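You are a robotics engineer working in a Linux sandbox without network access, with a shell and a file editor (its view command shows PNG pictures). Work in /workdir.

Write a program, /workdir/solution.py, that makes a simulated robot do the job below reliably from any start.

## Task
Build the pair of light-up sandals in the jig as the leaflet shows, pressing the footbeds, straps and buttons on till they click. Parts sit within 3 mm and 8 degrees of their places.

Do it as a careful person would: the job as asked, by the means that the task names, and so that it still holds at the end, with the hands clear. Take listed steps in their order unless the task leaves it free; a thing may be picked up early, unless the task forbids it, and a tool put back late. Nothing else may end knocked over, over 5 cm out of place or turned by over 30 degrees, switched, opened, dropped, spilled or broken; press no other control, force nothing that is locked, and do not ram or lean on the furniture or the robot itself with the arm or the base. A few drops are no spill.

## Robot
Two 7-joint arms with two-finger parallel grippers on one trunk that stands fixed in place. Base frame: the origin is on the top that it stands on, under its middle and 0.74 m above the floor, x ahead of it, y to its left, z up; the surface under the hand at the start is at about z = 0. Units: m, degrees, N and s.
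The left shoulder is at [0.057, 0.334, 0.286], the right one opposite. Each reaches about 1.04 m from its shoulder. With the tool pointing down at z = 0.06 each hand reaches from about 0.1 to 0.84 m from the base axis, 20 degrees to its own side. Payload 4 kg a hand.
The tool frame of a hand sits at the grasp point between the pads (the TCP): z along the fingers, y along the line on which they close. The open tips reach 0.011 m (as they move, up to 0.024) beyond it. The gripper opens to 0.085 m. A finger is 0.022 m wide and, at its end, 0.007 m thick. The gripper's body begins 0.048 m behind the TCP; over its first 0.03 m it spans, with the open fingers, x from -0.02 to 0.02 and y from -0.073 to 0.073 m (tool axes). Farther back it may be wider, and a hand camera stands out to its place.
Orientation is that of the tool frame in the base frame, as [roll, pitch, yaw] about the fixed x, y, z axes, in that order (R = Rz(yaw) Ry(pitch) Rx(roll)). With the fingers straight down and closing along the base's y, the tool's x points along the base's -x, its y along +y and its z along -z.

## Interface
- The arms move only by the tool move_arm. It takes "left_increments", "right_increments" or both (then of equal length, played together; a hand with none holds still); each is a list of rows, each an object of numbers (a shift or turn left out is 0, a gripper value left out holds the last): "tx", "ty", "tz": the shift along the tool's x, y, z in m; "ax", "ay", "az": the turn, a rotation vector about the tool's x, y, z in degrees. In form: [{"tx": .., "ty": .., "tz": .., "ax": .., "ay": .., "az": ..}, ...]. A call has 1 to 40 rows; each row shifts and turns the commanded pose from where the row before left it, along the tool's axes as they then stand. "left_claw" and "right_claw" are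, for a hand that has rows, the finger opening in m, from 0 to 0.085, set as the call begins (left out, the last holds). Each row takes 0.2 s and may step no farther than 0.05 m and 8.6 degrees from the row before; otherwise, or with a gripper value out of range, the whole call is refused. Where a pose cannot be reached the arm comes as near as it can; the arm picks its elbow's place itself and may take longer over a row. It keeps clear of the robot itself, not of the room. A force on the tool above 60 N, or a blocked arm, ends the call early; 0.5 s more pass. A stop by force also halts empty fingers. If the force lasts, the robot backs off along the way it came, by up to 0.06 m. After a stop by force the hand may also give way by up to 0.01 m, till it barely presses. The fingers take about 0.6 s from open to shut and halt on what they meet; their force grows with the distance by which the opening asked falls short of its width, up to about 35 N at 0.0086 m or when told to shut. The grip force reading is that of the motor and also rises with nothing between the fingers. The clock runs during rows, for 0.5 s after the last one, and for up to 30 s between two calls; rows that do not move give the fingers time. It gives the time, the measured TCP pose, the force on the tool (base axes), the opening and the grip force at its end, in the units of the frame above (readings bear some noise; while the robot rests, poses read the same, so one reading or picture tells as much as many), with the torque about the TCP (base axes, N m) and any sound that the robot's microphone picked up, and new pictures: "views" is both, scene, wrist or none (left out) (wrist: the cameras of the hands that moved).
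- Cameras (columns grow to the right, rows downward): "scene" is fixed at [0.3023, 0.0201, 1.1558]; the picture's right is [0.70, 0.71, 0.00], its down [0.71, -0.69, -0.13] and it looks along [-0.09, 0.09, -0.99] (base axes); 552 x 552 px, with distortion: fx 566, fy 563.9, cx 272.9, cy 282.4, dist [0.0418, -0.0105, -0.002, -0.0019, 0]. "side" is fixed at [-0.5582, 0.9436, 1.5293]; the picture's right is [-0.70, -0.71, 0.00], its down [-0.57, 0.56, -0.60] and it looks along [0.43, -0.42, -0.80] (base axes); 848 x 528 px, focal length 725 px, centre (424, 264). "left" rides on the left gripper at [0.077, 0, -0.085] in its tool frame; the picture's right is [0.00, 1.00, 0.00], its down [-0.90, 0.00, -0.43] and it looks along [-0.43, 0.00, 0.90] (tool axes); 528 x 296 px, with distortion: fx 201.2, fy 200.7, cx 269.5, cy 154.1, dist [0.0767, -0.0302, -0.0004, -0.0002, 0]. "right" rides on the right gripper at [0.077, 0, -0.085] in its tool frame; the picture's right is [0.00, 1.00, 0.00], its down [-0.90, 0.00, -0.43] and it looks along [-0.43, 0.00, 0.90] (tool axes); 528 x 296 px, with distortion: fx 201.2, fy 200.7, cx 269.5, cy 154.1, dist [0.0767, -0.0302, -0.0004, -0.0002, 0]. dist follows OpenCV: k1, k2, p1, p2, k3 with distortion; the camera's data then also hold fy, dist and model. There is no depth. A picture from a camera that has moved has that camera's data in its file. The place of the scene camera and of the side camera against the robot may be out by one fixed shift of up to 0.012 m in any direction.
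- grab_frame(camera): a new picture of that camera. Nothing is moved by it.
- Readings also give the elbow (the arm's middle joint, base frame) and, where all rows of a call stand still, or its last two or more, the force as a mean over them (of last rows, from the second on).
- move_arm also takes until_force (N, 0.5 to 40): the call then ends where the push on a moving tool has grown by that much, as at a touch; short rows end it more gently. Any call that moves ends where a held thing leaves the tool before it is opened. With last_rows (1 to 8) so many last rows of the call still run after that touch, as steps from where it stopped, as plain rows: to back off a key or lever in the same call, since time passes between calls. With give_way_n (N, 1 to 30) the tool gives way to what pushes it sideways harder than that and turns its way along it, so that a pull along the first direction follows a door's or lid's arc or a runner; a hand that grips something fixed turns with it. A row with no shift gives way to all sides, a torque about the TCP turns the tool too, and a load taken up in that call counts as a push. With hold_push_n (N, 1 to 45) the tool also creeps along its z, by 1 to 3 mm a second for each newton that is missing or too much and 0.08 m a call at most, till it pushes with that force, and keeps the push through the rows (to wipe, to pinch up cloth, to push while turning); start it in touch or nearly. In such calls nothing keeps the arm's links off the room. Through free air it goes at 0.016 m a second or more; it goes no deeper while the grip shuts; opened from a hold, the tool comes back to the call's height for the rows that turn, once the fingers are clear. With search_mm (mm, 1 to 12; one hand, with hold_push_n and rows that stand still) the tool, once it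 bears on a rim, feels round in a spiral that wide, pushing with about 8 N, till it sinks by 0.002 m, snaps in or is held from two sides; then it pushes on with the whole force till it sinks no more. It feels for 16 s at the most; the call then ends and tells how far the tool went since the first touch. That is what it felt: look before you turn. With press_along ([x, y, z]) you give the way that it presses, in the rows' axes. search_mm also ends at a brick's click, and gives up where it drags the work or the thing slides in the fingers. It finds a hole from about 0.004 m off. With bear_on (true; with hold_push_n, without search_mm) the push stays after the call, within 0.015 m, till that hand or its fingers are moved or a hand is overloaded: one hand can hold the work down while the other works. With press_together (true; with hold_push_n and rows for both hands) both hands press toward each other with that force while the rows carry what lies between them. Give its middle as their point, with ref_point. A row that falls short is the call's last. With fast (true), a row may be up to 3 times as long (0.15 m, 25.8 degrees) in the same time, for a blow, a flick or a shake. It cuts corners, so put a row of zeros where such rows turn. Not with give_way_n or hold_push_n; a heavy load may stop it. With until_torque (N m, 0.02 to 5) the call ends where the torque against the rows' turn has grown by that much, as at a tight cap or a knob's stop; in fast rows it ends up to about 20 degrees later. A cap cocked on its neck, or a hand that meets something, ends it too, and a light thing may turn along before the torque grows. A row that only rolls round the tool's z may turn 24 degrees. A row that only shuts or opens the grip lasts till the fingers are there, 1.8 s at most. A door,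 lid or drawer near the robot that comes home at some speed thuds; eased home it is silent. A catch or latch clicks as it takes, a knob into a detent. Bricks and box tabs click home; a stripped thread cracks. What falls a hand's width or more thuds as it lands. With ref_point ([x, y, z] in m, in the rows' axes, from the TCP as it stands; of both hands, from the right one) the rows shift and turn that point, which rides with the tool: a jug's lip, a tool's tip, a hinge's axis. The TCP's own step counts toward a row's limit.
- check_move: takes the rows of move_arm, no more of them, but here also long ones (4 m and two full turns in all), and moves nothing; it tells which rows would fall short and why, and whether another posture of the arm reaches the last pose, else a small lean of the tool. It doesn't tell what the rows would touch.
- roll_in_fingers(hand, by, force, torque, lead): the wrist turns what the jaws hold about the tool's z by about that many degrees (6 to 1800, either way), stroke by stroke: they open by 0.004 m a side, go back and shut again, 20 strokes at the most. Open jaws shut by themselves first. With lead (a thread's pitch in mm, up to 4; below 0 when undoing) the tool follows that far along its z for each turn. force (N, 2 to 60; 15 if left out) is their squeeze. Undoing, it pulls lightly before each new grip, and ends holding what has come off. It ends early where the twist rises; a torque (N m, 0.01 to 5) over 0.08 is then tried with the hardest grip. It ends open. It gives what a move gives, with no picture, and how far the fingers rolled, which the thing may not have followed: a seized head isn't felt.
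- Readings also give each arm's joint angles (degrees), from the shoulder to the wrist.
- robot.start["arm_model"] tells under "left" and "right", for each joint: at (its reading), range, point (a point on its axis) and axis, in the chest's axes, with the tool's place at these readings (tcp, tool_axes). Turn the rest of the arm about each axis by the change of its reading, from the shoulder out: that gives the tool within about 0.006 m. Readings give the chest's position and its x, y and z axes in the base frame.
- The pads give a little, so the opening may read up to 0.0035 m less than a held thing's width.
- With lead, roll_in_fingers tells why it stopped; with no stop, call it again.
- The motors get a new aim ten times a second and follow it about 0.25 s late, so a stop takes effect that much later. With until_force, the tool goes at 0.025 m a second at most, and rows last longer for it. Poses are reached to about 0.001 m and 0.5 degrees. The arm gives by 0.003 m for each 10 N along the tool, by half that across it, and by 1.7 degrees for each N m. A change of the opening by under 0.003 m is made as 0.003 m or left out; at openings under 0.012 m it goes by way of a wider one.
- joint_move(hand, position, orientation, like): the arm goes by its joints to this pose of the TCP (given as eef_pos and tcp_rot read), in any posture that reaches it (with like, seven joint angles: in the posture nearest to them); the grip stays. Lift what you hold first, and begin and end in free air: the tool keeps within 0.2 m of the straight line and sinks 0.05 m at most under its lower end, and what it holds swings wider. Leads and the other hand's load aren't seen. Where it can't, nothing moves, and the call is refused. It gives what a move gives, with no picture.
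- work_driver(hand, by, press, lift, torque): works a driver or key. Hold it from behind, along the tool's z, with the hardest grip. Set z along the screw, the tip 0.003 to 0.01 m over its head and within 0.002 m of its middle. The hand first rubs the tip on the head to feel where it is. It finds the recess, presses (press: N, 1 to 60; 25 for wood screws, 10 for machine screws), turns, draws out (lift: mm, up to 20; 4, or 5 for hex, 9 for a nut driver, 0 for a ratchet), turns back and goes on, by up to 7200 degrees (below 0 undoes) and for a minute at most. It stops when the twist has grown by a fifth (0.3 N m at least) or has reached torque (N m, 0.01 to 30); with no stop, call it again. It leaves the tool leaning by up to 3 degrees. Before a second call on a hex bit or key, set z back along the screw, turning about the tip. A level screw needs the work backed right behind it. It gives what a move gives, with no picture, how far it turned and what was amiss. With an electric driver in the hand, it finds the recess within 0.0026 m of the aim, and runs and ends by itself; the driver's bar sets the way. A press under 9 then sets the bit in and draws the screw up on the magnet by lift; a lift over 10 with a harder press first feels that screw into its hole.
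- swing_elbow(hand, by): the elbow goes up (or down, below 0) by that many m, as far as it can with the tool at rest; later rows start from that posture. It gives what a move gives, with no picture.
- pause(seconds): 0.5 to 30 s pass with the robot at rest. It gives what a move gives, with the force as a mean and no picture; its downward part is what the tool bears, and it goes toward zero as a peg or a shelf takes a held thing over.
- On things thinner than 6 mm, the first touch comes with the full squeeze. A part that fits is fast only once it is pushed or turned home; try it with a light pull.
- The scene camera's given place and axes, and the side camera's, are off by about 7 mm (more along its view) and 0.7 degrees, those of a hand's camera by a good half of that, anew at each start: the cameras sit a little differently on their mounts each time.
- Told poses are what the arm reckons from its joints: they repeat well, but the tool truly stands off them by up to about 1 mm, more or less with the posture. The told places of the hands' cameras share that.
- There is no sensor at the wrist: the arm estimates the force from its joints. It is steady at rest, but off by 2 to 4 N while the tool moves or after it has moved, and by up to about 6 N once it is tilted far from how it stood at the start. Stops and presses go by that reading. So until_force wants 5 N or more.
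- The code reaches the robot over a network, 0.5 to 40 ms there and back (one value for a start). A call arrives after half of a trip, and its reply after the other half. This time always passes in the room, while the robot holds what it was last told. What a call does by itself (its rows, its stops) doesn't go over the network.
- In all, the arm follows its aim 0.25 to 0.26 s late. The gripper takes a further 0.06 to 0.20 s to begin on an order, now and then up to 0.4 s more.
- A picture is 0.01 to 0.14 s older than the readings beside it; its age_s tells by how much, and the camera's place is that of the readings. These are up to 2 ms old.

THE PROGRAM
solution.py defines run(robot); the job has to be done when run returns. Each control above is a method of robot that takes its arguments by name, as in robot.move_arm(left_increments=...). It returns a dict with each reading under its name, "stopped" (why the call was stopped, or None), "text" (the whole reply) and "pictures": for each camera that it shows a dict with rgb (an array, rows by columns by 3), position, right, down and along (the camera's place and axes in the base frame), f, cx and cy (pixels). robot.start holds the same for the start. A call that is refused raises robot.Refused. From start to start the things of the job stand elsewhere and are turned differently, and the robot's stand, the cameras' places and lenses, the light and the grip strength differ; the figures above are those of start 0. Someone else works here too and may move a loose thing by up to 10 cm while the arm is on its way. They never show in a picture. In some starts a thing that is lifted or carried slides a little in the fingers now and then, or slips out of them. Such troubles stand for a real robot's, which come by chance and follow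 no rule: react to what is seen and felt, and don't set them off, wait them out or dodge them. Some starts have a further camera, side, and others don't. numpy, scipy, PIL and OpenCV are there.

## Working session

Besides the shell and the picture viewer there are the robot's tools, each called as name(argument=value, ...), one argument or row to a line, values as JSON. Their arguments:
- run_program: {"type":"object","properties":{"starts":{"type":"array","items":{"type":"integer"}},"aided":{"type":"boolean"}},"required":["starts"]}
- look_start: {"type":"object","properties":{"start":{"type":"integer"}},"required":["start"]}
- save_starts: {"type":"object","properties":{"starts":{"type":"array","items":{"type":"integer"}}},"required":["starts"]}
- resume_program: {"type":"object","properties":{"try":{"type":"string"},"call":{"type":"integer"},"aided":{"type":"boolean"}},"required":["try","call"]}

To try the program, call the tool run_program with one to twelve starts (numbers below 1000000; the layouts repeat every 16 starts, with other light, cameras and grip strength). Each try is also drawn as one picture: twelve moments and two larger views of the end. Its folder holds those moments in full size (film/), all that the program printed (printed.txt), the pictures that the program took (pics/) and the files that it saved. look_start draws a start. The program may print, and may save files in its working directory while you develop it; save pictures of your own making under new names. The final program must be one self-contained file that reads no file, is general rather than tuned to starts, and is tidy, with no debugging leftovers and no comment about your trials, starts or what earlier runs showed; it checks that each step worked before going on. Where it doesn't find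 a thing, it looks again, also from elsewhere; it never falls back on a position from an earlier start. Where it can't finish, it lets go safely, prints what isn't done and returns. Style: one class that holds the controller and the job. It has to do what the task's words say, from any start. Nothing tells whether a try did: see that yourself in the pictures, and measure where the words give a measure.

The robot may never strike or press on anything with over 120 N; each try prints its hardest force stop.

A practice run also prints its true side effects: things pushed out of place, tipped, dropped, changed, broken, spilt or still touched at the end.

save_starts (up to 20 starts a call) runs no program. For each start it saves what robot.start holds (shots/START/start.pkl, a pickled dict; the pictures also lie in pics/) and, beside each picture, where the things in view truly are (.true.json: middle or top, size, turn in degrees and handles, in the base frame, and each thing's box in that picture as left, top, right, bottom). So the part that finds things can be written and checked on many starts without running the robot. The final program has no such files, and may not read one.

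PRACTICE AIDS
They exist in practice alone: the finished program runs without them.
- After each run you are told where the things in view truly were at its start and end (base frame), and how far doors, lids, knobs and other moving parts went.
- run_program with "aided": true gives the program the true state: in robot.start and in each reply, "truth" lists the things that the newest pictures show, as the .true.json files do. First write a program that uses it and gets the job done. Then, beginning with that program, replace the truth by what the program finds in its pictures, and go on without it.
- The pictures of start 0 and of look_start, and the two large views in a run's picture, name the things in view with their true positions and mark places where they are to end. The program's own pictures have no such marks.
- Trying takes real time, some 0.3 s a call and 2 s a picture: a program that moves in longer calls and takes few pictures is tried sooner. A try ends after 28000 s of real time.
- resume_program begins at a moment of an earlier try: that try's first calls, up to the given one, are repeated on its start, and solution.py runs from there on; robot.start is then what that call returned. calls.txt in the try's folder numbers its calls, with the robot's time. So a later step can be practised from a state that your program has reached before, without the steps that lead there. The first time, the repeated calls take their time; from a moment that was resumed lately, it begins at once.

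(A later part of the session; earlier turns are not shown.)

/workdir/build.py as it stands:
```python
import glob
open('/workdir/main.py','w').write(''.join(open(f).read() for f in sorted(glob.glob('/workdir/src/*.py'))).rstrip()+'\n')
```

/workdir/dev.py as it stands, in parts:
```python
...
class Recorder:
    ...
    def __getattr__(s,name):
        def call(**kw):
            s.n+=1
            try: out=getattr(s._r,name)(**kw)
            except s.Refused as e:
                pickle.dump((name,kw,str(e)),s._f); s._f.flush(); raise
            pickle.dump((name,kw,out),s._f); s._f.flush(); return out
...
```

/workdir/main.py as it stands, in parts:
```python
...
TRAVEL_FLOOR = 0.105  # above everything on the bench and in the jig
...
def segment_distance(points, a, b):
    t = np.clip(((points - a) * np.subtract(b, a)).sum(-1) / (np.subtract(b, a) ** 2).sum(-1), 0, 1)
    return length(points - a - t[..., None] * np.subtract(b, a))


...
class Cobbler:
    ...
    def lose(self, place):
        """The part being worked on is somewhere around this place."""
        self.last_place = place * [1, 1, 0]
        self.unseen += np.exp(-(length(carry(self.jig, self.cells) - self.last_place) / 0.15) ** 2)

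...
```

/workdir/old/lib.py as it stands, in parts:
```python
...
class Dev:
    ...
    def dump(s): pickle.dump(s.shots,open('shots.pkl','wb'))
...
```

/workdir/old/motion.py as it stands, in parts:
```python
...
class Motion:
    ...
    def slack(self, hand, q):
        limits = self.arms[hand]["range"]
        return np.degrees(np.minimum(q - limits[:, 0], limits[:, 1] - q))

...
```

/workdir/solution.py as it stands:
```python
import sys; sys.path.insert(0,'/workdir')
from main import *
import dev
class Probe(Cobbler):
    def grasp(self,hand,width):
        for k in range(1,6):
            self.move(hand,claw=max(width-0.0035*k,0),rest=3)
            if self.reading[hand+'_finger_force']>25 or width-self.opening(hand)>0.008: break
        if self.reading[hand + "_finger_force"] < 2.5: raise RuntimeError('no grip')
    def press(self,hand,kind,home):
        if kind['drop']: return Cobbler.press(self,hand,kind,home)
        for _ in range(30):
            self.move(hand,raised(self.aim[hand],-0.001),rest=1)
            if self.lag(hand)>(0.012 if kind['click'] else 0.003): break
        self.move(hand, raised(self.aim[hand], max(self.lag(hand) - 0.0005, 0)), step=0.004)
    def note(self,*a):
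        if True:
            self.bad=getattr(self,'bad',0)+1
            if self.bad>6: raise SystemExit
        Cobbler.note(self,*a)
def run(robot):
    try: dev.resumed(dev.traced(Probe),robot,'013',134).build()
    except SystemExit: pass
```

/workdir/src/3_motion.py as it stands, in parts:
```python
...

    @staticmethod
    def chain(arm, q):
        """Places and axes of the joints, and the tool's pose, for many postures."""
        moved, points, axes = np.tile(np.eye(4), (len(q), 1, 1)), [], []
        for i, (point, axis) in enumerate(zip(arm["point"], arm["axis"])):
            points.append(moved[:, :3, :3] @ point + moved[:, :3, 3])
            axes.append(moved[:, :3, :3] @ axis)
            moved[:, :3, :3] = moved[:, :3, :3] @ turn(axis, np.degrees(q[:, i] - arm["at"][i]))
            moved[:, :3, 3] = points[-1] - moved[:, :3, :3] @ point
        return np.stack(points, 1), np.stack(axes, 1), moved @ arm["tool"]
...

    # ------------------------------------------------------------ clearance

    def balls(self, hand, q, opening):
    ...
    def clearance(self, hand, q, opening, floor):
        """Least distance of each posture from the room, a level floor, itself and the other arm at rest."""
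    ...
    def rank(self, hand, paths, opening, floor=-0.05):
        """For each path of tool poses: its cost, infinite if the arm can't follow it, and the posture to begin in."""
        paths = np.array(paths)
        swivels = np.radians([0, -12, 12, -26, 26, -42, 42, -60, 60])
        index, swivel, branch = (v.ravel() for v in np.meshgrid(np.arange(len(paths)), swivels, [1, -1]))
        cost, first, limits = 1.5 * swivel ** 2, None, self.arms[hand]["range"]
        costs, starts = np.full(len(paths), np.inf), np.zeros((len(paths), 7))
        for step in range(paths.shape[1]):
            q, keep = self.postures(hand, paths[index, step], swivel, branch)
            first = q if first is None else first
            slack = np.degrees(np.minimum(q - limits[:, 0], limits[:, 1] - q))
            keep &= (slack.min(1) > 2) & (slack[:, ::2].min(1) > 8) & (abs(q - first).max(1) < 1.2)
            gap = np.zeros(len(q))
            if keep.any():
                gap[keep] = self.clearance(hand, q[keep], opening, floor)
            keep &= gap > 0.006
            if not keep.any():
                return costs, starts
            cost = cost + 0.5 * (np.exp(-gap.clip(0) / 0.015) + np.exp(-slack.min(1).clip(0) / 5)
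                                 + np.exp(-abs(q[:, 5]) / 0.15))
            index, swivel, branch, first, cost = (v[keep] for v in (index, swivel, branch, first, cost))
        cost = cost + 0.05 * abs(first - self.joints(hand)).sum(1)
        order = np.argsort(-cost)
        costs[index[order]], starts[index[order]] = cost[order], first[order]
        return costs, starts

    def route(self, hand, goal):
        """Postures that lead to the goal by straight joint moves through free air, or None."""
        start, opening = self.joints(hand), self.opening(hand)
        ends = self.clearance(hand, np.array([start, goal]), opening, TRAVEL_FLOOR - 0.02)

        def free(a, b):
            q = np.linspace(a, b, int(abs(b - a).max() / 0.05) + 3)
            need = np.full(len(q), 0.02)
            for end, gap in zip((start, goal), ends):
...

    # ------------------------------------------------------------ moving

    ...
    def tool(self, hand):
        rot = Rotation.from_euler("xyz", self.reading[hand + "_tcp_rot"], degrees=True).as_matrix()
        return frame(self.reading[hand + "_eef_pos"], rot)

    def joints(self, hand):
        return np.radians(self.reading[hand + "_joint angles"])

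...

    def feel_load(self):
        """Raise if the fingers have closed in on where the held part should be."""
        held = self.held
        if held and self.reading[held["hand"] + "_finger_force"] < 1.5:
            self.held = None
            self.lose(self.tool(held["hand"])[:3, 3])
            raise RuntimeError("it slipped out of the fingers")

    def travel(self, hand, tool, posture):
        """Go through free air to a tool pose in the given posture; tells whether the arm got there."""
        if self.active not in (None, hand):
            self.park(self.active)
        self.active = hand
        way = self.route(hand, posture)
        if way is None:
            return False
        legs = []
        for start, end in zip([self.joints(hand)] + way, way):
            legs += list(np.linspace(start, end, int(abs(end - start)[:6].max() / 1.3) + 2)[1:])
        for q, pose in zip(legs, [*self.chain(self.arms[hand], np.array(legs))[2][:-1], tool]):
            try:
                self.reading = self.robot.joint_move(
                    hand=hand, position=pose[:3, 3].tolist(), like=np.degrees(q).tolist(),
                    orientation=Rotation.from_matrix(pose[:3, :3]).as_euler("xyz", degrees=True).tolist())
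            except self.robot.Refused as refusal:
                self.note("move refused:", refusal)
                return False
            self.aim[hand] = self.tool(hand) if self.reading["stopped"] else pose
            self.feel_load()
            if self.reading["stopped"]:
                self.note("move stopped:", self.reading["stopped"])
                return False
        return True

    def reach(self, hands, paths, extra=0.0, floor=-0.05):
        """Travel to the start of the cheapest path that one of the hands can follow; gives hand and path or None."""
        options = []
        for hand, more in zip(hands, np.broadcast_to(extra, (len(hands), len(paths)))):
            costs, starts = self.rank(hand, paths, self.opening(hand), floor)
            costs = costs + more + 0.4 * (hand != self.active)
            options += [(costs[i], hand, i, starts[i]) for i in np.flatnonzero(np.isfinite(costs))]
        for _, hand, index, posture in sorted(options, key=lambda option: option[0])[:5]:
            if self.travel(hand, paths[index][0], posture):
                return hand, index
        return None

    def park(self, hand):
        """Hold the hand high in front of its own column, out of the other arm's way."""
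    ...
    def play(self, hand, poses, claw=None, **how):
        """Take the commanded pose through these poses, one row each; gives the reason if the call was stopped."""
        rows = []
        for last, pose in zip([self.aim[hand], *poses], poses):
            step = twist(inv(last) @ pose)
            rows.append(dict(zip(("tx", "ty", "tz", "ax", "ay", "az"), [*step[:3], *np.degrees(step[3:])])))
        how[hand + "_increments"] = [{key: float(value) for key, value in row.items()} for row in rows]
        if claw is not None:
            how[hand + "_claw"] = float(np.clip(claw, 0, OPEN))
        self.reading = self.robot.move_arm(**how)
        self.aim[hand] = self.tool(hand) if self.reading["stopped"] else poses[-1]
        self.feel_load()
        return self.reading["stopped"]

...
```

View /workdir/tmp/a.png

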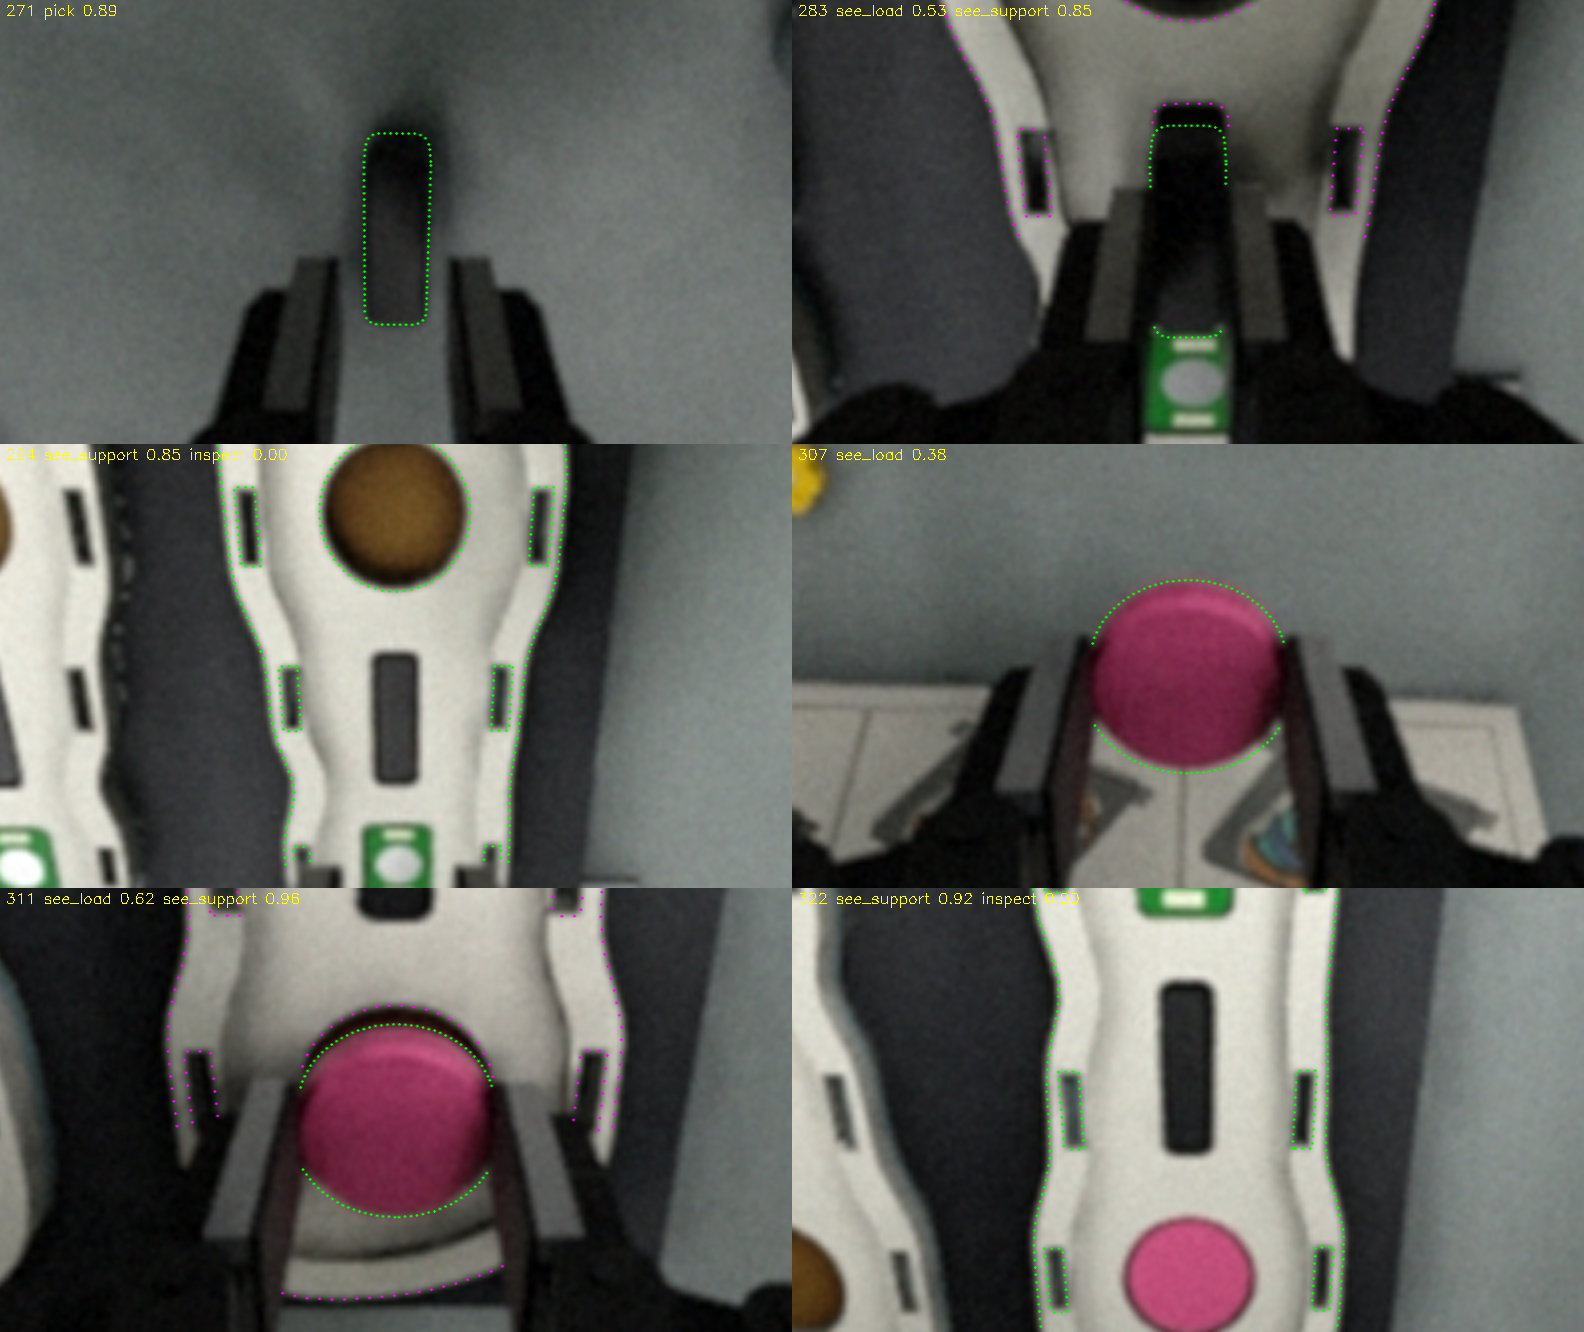

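```bash
cd /workdir && python3 - <<'E'
p='src/3_motion.py'; s=open(p).read()
i=s.index('    def route('); j=s.index('    # ------------------------------------------------------------ moving')
s=s[:i]+'''    def route(self, hand, goal, direct):
        """Postures that lead to the goal by straight joint moves through free air, or None."""
        arm, start, opening = self.arms[hand], self.joints(hand), self.opening(hand)
        ends = self.clearance(hand, np.array([start, goal]), opening, TRAVEL_FLOOR - 0.02)

        def free(a, b):
            q = np.linspace(a, b, int(abs(b - a).max() / 0.05) + 3)
            places, need = self.chain(arm, q)[2][:, :3, 3], np.full(len(q), 0.02)
            if (segment_distance(places, places[0], places[-1] + 1e-6).max() > 0.16
                    or places[:, 2].min() < places[[0, -1], 2].min() - 0.035):
                return False
            for end, gap in zip((start, goal), ends):
                need = np.minimum(need, gap - 0.004 + 0.02 * abs(q - end)[:, :6].max(1))
            return (self.clearance(hand, q, opening, TRAVEL_FLOOR - 0.02) >= need).all()

        if direct and free(start, goal):
            return [goal]
        spread = np.array([0.5, 0.35, 0.4, 0.35, 0.3, 0.3, 0.6])
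        heads, tails = [], []
        for attempt in range(800):
            via = start + self.random.uniform() * (goal - start)
            via = np.clip(via + self.random.normal(0, spread) * min(0.15 + attempt / 100, 1.5),
                          arm["range"][:, 0] + 0.1, arm["range"][:, 1] - 0.1)
            if (self.nimbleness(via) < 0.25 or self.chain(arm, via[None])[2][0, 2, 2] > -0.5
                    or self.clearance(hand, via[None], opening, TRAVEL_FLOOR)[0] < 0.02):
                continue
            head, tail = free(start, via), free(via, goal)
            if head and tail:
                return [via, goal]
            if attempt > 40 and (head or tail):
                for far in (tails if head else heads)[-6:]:
                    if free(via, far):
                        return [via, far, goal] if head else [far, via, goal]
                (heads if head else tails).append(via)
        return None

'''+s[j:]
i=s.index('    def travel('); j=s.index('    def reach(')
s=s[:i]+'''    def travel(self, hand, tool, posture):
        """Go through free air to a tool pose in the given posture; tells whether the arm got there."""
        if self.active not in (None, hand):
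            self.park(self.active)
        self.active = hand
        for attempt in range(3):
            way = self.route(hand, posture, direct=attempt == 0)
            if way is None:
                break
            try:
                for q, pose in zip(way, [*self.chain(self.arms[hand], np.array(way))[2][:-1], tool]):
                    self.reading = self.robot.joint_move(
                        hand=hand, position=pose[:3, 3].tolist(), like=np.degrees(q).tolist(),
                        orientation=Rotation.from_matrix(pose[:3, :3]).as_euler("xyz", degrees=True).tolist())
                    if self.arrive(hand, pose):
                        raise RuntimeError("the arm was stopped on its way: " + self.reading["stopped"])
                return True
            except self.robot.Refused:
                continue
        return False

'''+s[j:]
i=s.index('    def feel_load('); j=s.index('    def travel(')
s=s[:i]+'''    def arrive(self, hand, pose):
        """Take in the end of a move to this pose; gives the reason if it was stopped, raises if the load is gone."""
        self.aim[hand] = self.tool(hand) if self.reading["stopped"] else pose
        if self.held and self.reading[self.held["hand"] + "_finger_force"] < 1.5:
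            self.held = None
            self.lose(self.tool(hand)[:3, 3])
            raise RuntimeError("it slipped out of the fingers")
        return self.reading["stopped"]

'''+s[j:]
s=s.replace('''        self.aim[hand] = self.tool(hand) if self.reading["stopped"] else poses[-1]
        self.feel_load()
        return self.reading["stopped"]''','''        return self.arrive(hand, poses[-1])''')
s=s.replace('''    # ------------------------------------------------------------ clearance
''','''    @staticmethod
    def nimbleness(q):
        """Roughly how many radians these postures are from one in which the arm loses a direction of motion."""
        shoulder, wrist = np.sin(q[..., 1]), np.sin(q[..., 5])
        return np.minimum.reduce([np.hypot(shoulder, 0.4 * np.cos(q[..., 2])), np.hypot(shoulder, wrist),
                                  np.hypot(wrist, 0.4 * np.cos(q[..., 4]))])

    # ------------------------------------------------------------ clearance
''')
s=s.replace('''keep &= (slack.min(1) > 2) & (slack[:, ::2].min(1) > 8) & (abs(q - first).max(1) < 1.2)
''','''keep &= (slack.min(1) > 2) & (slack[:, ::2].min(1) > 8) & (abs(q - first).max(1) < 1.2)
            keep &= self.nimbleness(q) > 0.12
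''')
s=s.replace('''+ np.exp(-abs(q[:, 5]) / 0.15))''','''+ 3 * np.exp(-self.nimbleness(q) / 0.12))''')
open(p,'w').write(s)
p='dev.py'; s=open(p).read()
s=s.replace("""                pickle.dump((name,kw,str(e)),s._f); s._f.flush(); raise""","""                pickle.dump((name,kw,str(e)),s._f); s._f.flush(); print('refused',s.n,str(e)[:60]); raise""")
open(p,'w').write(s)
E
python3 build.py; sed -i "s/'013',134/'014',322/" solution.py; tail -3 runs/014_start4/calls.txt; grep -n "grab_frame" runs/014_start4/calls.txt | tail -4
```

```text
334 536.4 s move_arm
335 538.1 s move_arm
336 538.1 s grab_frame
322:322 516.4 s grab_frame
326:326 525.9 s grab_frame
328:328 528.2 s grab_frame
336:336 538.1 s grab_frame
```

```bash
cd /workdir; ls; cat solution.py; wc -l src/*
```

```text
__pycache__
build.py
dev.py
fv.py
main.py
old
pics
rect.py
runs
shots
so.py
solution.py
src
start0
t3.py
t4.py
t6.py
tmp
tools.py
import sys; sys.path.insert(0,'/workdir')
from main import *
import dev
class Probe(Cobbler):
    def grasp(self,hand,width):
        for k in range(1,6):
            self.move(hand,claw=max(width-0.0035*k,0),rest=3)
            if self.reading[hand+'_finger_force']>25 or width-self.opening(hand)>0.008: break
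        if self.reading[hand + "_finger_force"] < 2.5: raise RuntimeError('no grip')
    def press(self,hand,kind,home):
        if kind['drop']: return Cobbler.press(self,hand,kind,home)
        for _ in range(30):
            self.move(hand,raised(self.aim[hand],-0.001),rest=1)
            if self.lag(hand)>(0.012 if kind['click'] else 0.003): break
        self.move(hand, raised(self.aim[hand], max(self.lag(hand) - 0.0005, 0)), step=0.004)
    def note(self,*a):
        if True:
            self.bad=getattr(self,'bad',0)+1
            if self.bad>6: raise SystemExit
        Cobbler.note(self,*a)
def run(robot):
    try: dev.resumed(dev.traced(Probe),robot,'014',322).build()
    except SystemExit: pass
  330 src/1_head.py
   21 src/2_class.py
  269 src/3_motion.py
  199 src/4_vision.py
  250 src/5_find.py
  204 src/6_pick.py
  106 src/7_place.py
    3 src/9_end.py
 1382 total
```

```bash
cd /workdir; cat src/1_head.py src/2_class.py
```

```text
"""Builds the pair of light-up sandals in the jig, in the order of the leaflet.

Poses are 4x4 matrices in metres; the parts' models are written in millimetres. The jig's and the
parts' frames have x to the wearer's right, y toward the toes and z up from their underside.
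"""
import itertools
import math

import cv2
import numpy as np
from scipy.interpolate import CubicSpline
from scipy.spatial import cKDTree
from scipy.spatial.transform import Rotation

SIDES = ("left", "right")
X, Y, Z = np.eye(3)
STEPS = ("{} outsole", "light module", "arch shank", "ball cushion", "{} footbed", "toe strap", "instep strap",
         "heel strap", "round button", "flower button")
OPEN = 0.085
STIFFNESS = 2500.0  # N/m along the tool
TRAVEL_FLOOR = 0.105  # above everything on the bench and in the jig
LIFT = 0.11
MARGIN = 0.003  # between each open finger and the part
CAMERA = np.array([[0.0, -0.9028, -0.43, 0.0768], [1.0, 0.0, 0.0, 0.0], [0.0, -0.43, 0.9028, -0.0845], [0, 0, 0, 1]])

# Hue and half its range in degrees, least saturation.
PAINTS = {"red": (2, 9, 0.5), "orange": (17, 14, 0.55), "yellow": (46, 11, 0.5), "green": (124, 22, 0.35),
          "teal": (181, 16, 0.45), "blue": (232, 26, 0.3), "pink": (339, 14, 0.3)}
LABELS = ["none", "dark", "light", "hidden", *PAINTS]
HIDDEN = LABELS.index("hidden")
TINTS = np.float32([0 * Z, Z, 0 * Z, 0 * Z] + [(math.cos(math.radians(hue)), math.sin(math.radians(hue)), 0)
                                               for hue, _, _ in PAINTS.values()])
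# The range of hues and the least saturation by which parts are first noticed, and the score that they must reach.
FAMILIES = {"brown": (23, 40, 0.33, 0.55), "warm": (205, 27, 0.27, 0.38), "yellow": (38, 70, 0.35, 0.4),
            "green": (95, 155, 0.2, 0.3), "teal": (165, 200, 0.35, 0.5), "dark": (0, 0, 0, 0.62)}

SOLE = np.array([
    (3.0, -87.7), (15.2, -83.9), (25.2, -75.1), (30.5, -63.1), (31.3, -50.3), (31.0, -38.1), (30.6, -26.1),
    (31.8, -12.6), (32.3, 0.2), (33.9, 12.1), (38.3, 25.8), (38.9, 39.0), (39.0, 51.2), (35.9, 63.3), (28.2, 73.7),
    (18.0, 81.0), (6.3, 85.6), (-6.0, 87.6), (-18.5, 87.4), (-29.9, 81.8), (-36.7, 70.2), (-39.1, 56.7), (-39.2, 44.2),
    (-39.0, 30.7), (-36.9, 20.0), (-32.9, 7.3), (-32.4, -8.0), (-29.8, -20.1), (-27.7, -30.7), (-30.8, -41.9),
    (-31.4, -54.1), (-29.7, -66.9), (-21.7, -79.1), (-9.8, -86.3), (3.0, -87.7)])
NEST_X = {"left": -53.36, "right": 53.36}
NEST_FLOOR, JIG_TOP, JIG_HALF = 10.6, 15.0, (113.0, 108.0)
SOLE_TOP, BED_FLOOR = 17.9, 14.0


# ---------------------------------------------------------------- geometry

def turn(axis, degrees):
    return Rotation.from_rotvec(np.multiply.outer(np.radians(degrees), axis)).as_matrix()


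def frame(place=(0, 0, 0), rot=None, yaw=0.0):
    pose = np.eye(4)
    pose[:3, :3], pose[:3, 3] = turn(Z, yaw) if rot is None else rot, place
    return pose


def nudge(delta):
    return frame(delta[:3], Rotation.from_rotvec(delta[3:]).as_matrix())


def twist(pose):
    return np.r_[pose[:3, 3], Rotation.from_matrix(pose[:3, :3]).as_rotvec()]


def inv(pose):
    return np.linalg.inv(pose)


def raised(pose, by):
    return frame(by * Z) @ pose


def carry(pose, points):
    return points @ pose[:3, :3].T + pose[:3, 3]


def twins(kind, pose):
    """All the poses in which a part of this kind lies as it does in the given one."""
    return [pose @ frame(yaw=yaw) for yaw in range(0, 360, kind["period"])]


def heading(pose):
    return math.degrees(math.atan2(pose[1, 0], pose[0, 0]))


def down(yaw, lean=0.0):
    """Tool pointing down with its camera looking along yaw; leaning forward lifts the camera."""
    return turn(Z, yaw) @ np.diag([-1.0, 1.0, -1.0]) @ turn(Y, lean)


def wrap(degrees, period=360.0):
    return (degrees + period / 2) % period - period / 2


def length(v):
    return np.linalg.norm(v, axis=-1)


def unit(v):
    return v / np.maximum(length(v), 1e-12)[..., None]


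def segment_distance(points, a, b):
    t = np.clip(((points - a) * np.subtract(b, a)).sum(-1) / (np.subtract(b, a) ** 2).sum(-1), 0, 1)
    return length(points - a - t[..., None] * np.subtract(b, a))


def best_of(results):
    return max(results, key=lambda result: result[0])


def middle_of(image):
    moments = cv2.moments(image)
    return np.array([moments["m10"], moments["m01"]]) / moments["m00"]


def tip_reach(opening):
    """How far the finger tips stand beyond the TCP at this opening."""
    return math.sqrt(0.0575 ** 2 - (opening / 2 - 0.0055) ** 2) - 0.0333


# ---------------------------------------------------------------- models

def circle(radius, count=24):
    angle = np.arange(count) * 2 * np.pi / count
    return np.c_[np.cos(angle), np.sin(angle)] * np.reshape(radius, (-1, 1))


def oblong(width, depth, corner=0.0):
    """Counter-clockwise outline of a rectangle with round corners."""
    angle = np.radians(np.add.outer([0, 90, 180, 270], [0, 30, 60, 90] if corner else [45]).ravel())
    signs = np.repeat([[1, 1], [-1, 1], [-1, -1], [1, -1]], len(angle) // 4, axis=0)
    return signs * (np.array([width, depth]) / 2 - corner) + corner * np.c_[np.cos(angle), np.sin(angle)]


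def grown(outline, by):
    sides = unit(np.roll(outline, -1, 0) - outline)
    along = unit(sides + np.roll(sides, 1, 0))
    return outline + by * np.c_[along[:, 1], -along[:, 0]] / (along * sides).sum(1, keepdims=True)


def level(outline, z):
    return np.c_[outline, np.full(len(outline), z)]


def skin(rings, labels):
    """Faces between successive counter-clockwise rings; labels is broadcast over (ring, corner)."""
    rings = np.array(rings)
    turned = np.roll(rings, -1, axis=1)
    quads = np.stack([rings[:-1], turned[:-1], turned[1:], rings[1:]], 2)
    codes = np.vectorize(LABELS.index)(np.broadcast_to(labels, quads.shape[:2]))
    return quads.reshape(-1, 4, 3), codes.ravel()


def prism(outline, low, high, label, bevel=0.0, spine=None):
    """Upright prism; its ends are fanned out from the spine, by default from the middle."""
    spine = np.tile(outline.mean(0), (len(outline), 1)) if spine is None else spine
    rings = [level(spine, low), level(outline, low), level(outline, high - bevel)]
    rings += [level(grown(outline, -bevel), high)] if bevel else []
    return skin(rings + [level(spine, high)], label)


def shape(solids, rims=()):
    """A model: solids with labelled faces, and rims that have the darker side on their left."""
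    quads, labels = (np.concatenate(column) for column in zip(*solids))
    keys = [tuple(corner) for corner in np.round(quads.reshape(-1, 3) * 1000).astype(int)]
    ends = [keys[i - i % 4 + (i + 1) % 4] for i in range(len(keys))]
    owner = {pair: i // 4 for i, pair in enumerate(zip(keys, ends))}
    twins = np.array([owner.get(pair, i // 4) for i, pair in enumerate(zip(ends, keys))]).reshape(-1, 4)
    lines = np.concatenate([np.stack([rim, np.roll(rim, -1, 0)], 1) for rim in rims] + [np.zeros((0, 2, 3))])
    edges = np.concatenate([np.stack([quads, np.roll(quads, -1, 1)], 2).reshape(-1, 2, 3), lines])
    dots = (edges[:, :1] + np.linspace(0, 1, 12)[:, None] * np.diff(edges, axis=1)).reshape(-1, 3)
    dots = dots[np.unique(np.round(dots / 2.5), axis=0, return_index=True)[1]]
    return dict(quads=quads / 1000, labels=labels, twins=twins, rims=lines / 1000, dots=dots / 1000)


def squashed(model, grip, share):
    """The model as it looks in this grip when the fingers have squeezed it to a share of its width."""
    squeeze = inv(grip) @ np.diag([1, share, 1, 1]) @ grip
    return dict(model, **{key: carry(squeeze, model[key]) for key in ("quads", "rims", "dots")})


def sole_outline(side, by=0.0):
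    points = CubicSpline(np.arange(len(SOLE)), SOLE, bc_type="periodic")(np.arange(0, len(SOLE) - 1, 0.5))
    points = grown(points, by)
    return points if side == "right" else points[::-1] * [-1, 1]


def sole_spine(outline):
    return np.c_[np.zeros(len(outline)), outline[:, 1].clip(-55, 50)]


def jig_shape():
    solids = []
    for side, x in NEST_X.items():
        rim = sole_outline(side, 0.64)
        rings = [level(grown(rim, 8), JIG_TOP), level(rim, JIG_TOP), level(rim, NEST_FLOOR),
                 level(sole_spine(rim), NEST_FLOOR)]
        solids.append(skin(np.array(rings) + [x, 0, 0], [["dark"], ["dark"], ["light"]]))
    plate = np.stack(np.meshgrid(np.linspace(-1, 1, 60), np.linspace(-1, 1, 60)), -1).reshape(-1, 2)
    plate = level(plate[abs(plate).max(1) > 0.9] * JIG_HALF, JIG_TOP)
    lugs = [level(circle(11) + [x, -95], 10) for x in (-124, 124)]
    return dict(shape(solids), dots=np.vstack([plate, *lugs]) / 1000,
                plate=shape([prism(oblong(*np.multiply(JIG_HALF, 2), 6), 0, JIG_TOP, "dark")]))


def outsole_shape(side, filled=0):
    """The outsole's rims; the first `filled` of the light's, shank's and cushion's pockets are left out."""
    pockets = [oblong(21.4, 28.4, 3) + [0, -56.6], oblong(13.3, 39.4, 3) + [0, -11.1], circle(17.77, 32) + [0, 41.5]]
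    slots = [oblong(13.6, 4.6) + [0, -83.2]]
    for x, y, span in ((34.14, 39.4, 17.6), (27.1, -3.0, 17.6), (26.7, -53.6, 13.6)):
        slots += [oblong(4.6, span) + [sign * x, y] for sign in (-1, 1)]
    rims = [level(pocket, BED_FLOOR) for pocket in pockets[filled:]] + [level(slot, SOLE_TOP) for slot in slots]
    outline = sole_outline(side)
    return shape([prism(outline, 0, BED_FLOOR - 0.5, "hidden", spine=sole_spine(outline))],
                 rims + [level(outline[::-1], SOLE_TOP)])


def footbed_shape(side):
    outline = sole_outline(side, -9.45)
    return shape([prism(outline, 0, 9.65, "teal", 0.8, sole_spine(outline))])


def bow(half_span, foot, knee, crown, power):
    """Points and outward normals of an arch on two straight legs, from its right foot to its left."""
    angle = np.linspace(0, np.pi, 19)
    x, rise = np.sign(np.cos(angle)) * abs(np.cos(angle)) ** power, abs(np.sin(angle)) ** power
    points = np.vstack([[half_span, foot], np.c_[half_span * x, knee + (crown - knee) * rise], [-half_span, foot]])
    along = unit(np.gradient(points, axis=0))
    along[:2], along[-2:] = (0, 1), (0, -1)
    return points, np.c_[along[:, 1], -along[:, 0]]


def band(path, outward, wide, widths, bead, body, trim):
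    """A strap along a path, with a piping of radius `bead` on both edges."""
    angle = np.radians([-40, 0, 45, 90, 135, 180, 220])
    rings = []
    for point, out, width in zip(path, outward, widths):
        half = np.c_[bead * np.cos(angle), width / 2 - bead + bead * np.sin(angle)]
        half[[0, -1], 0] = 1.62, -1.62
        section = np.vstack([half, -half])
        rings.append(point + section[:, :1] * out + section[:, 1:] * wide)
    return skin([np.tile(path[0], (14, 1)), *rings, np.tile(path[-1], (14, 1))], ([trim] * 6 + [body]) * 2)


def arch_shape(half_span, crown, boss, stud, body, trim):
    points, outward = bow(half_span, 10.2, 17.2, crown, 0.85)
    widths = 19.2 + 4.7 * (points[:, 1] - 10.2) / (crown - 10.2)
    return shape([band(np.insert(points, 1, 0, 1), np.insert(outward, 1, 0, 1), Y, widths, 1.9, body, trim),
                  prism(circle(7.5, 16), crown, boss, body), prism(circle(3.05, 16), boss, stud, "light", 1.0),
                  *(prism(oblong(3.2, 15.9) + [x, 0], 0, 10.2, body) for x in (-half_span, half_span))])


def heel_shape():
    points, outward = bow(26.72, -18.8, -10.1, 17.0, 1.0)
    legs = [oblong(3.2, 12.1) + [x, 12.75] for x in (-26.72, 26.72)] + [oblong(12.1, 3.2) + [0, -17]]
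    return shape([band(level(-points, 37.6), level(outward, 0), Z, np.full(len(points), 20.2), 1.1, "orange", "blue"),
                  *(prism(leg, 0, 29.5, "orange") for leg in legs)])


def light_shape():
    marks = [circle(6.5), oblong(9, 3.4) + [0, 10.1], oblong(9, 3.4) - [0, 10.1]]
    return shape([prism(oblong(20, 27, 3.1), 0, 8.55, "green", 0.7), prism(circle(6.5), 8.55, 8.7, "light")],
                 [level(mark[::-1], 8.7) for mark in marks])


def flower_shape():
    angle = np.radians(wrap(np.arange(48) * 7.5, 60))
    petals = circle(6.35 * np.cos(angle) + np.sqrt(4.66 ** 2 - (6.35 * np.sin(angle)) ** 2), 48)
    return shape([prism(petals, 5.3, 9.5, "yellow"), prism(circle(7.5), 0, 5.3, "yellow"),
                  prism(circle(3.5), 9.5, 10, "light")])


def finger_shape(opening):
    """The two pads in the tool's frame, with the links behind them."""
    half, tip = 500 * opening + 0.35, 1000 * tip_reach(opening) - 0.9
    solids = []
    for sign in (-1, 1):
        inner, outer = sorted([sign * half, sign * (half + 7.7)])
        quads, labels = prism(oblong(21.9, 37, 4.7) + [0, tip - 18.5], inner, outer, "dark")
        solids += [(quads[..., [0, 2, 1]] * [1, -1, 1], labels),
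                   prism(oblong(28, 40) + [0, sign * (half + 20)], -70, tip - 33, "hidden"),
                   prism(oblong(18, 14) + [0, sign * (half + 12)], -40, tip - 14, "hidden")]
    return shape(solids)


def part_kinds():
    """What the program knows of each kind of part, by name.

    seat: its (y, z) on the outsole. entry: how far above its seat it first meets the sandal. period: the turn after
    which it looks the same. grips: (x, y, z) of the finger tips, width, and whether they close along its x; the first
    one is for fitting it, the others are for fetching it."""
    def kind(model, family, seat, entry, period, grips, **more):
        return dict(more, model=model, family=family, seat=np.array([0, *seat]) / 1000, entry=entry / 1000,
                    period=period, grips=[(np.array(grip[:3]) / 1000, grip[3] / 1000, grip[4]) for grip in grips],
                    hull=cv2.convexHull(np.float32(model["dots"][:, :2])))

    def slab(outline, height, paint, bevel):
        return shape([prism(outline, 0, height, paint, bevel)])

    kinds = {
        "light module": kind(light_shape(), "green", (-56.6, 5), 9, 180,
                             [(0, 0, 4, 20, True), (0, 0, 2, 20, True), (0, 0, 2, 27, False)], drop=0.006),
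        "arch shank": kind(slab(oblong(12, 38, 2.7), 8.6, "dark", 1.4), "dark", (-11.1, 5), 9, 180,
                           [(0, 0, 4, 12, True), (0, 0, 2, 12, True), (0, 0, 2, 38, False)], drop=0.006),
        "ball cushion": kind(slab(circle(17, 32), 8.6, "pink", 1.3), "warm", (41.5, 5), 9, 30,
                             [(0, 0, 4, 34, True), (0, 0, 2, 34, True)], drop=0.006),
        "toe strap": kind(arch_shape(34.15, 41.9, 44.3, 48.6, "orange", "blue"), "warm", (39.4, 7.9), 10, 180,
                          [(0, 0, 31, 23.8, False), (0, 0, 31, 23.8, False), (0, 0, 10, 71.5, True)], click=True),
        "instep strap": kind(arch_shape(27.15, 52.8, 55.4, 59.5, "blue", "orange"), "warm", (-3, 7.9), 10, 180,
                             [(0, 0, 42, 23.8, False), (0, 0, 42, 23.8, False), (0, 0, 12, 57.5, True)], click=True),
        "heel strap": kind(heel_shape(), "warm", (-66.3, 7.9), 10, 360,
                           [(0, 10, 28, 56.7, True), (0, 10, 24, 56.7, True), (0, -16, 30, 5.5, False)], click=True),
        "round button": kind(slab(circle(7.8), 10.4, "red", 0.6), "warm", (-3, 63.3), 4.1, 30,
                             [(0, 0, 3, 15.6, True), (0, 0, 2, 15.6, True)], click=True, stud="instep strap"),
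        "flower button": kind(flower_shape(), "yellow", (39.4, 52.2), 4.3, 60,
                              [(0, 0, 3, 20.3, False), (0, 0, 2, 20.3, False)], click=True, stud="toe strap")}
    for side in SIDES:
        kinds[side + " outsole"] = kind(
            outsole_shape(side), "brown", (0, 0), JIG_TOP - NEST_FLOOR, 360,
            [(0, -3, 8, 65.5, True), (0, -3, 4, 65.5, True), (19.5, -11, 9, 25.5, True), (-19.5, -11, 9, 25.5, True)])
        kinds[side + " footbed"] = kind(
            footbed_shape(side), "teal", (0, BED_FLOOR), SOLE_TOP - BED_FLOOR, 360,
            [(0, -5, 4.8, 46, True), (0, -5, 2, 46, True), (0, 40, 2, 59, True), (0, -50, 2, 44, True)], click=True)
    return {name: {"name": name, "drop": 0.0, "click": False, **kind} for name, kind in kinds.items()}


class Cobbler:
    def __init__(self, robot):
        self.robot = robot
        self.reading = robot.start
        self.random = np.random.default_rng(0)
        self.held = None
        self.straddle = OPEN
        self.active = None
        self.arms = {hand: self.read_arm(hand) for hand in SIDES}
        self.aim = {hand: self.tool(hand) for hand in SIDES}
        self.resting = {hand: self.balls(hand, self.joints(hand)[None], OPEN) for hand in SIDES}
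        self.mount = {hand: inv(self.aim[hand]) @ self.told_camera(robot.start["pictures"][hand]) for hand in SIDES}
        self.kinds = part_kinds()
        self.jig_model = jig_shape()
        self.jig = None
        self.loose = []
        self.sandals = {side: {} for side in SIDES}
        self.cells = np.array([(x, y, 0) for x in np.arange(-0.6, 0.61, 0.03) for y in np.arange(-0.33, 0.31, 0.03)])
        self.unseen = np.where((abs(self.cells[:, 0]) < 0.58) & (abs(self.cells[:, 1]) < 0.26), 1.0, 0.1)
        self.last_place = None
```

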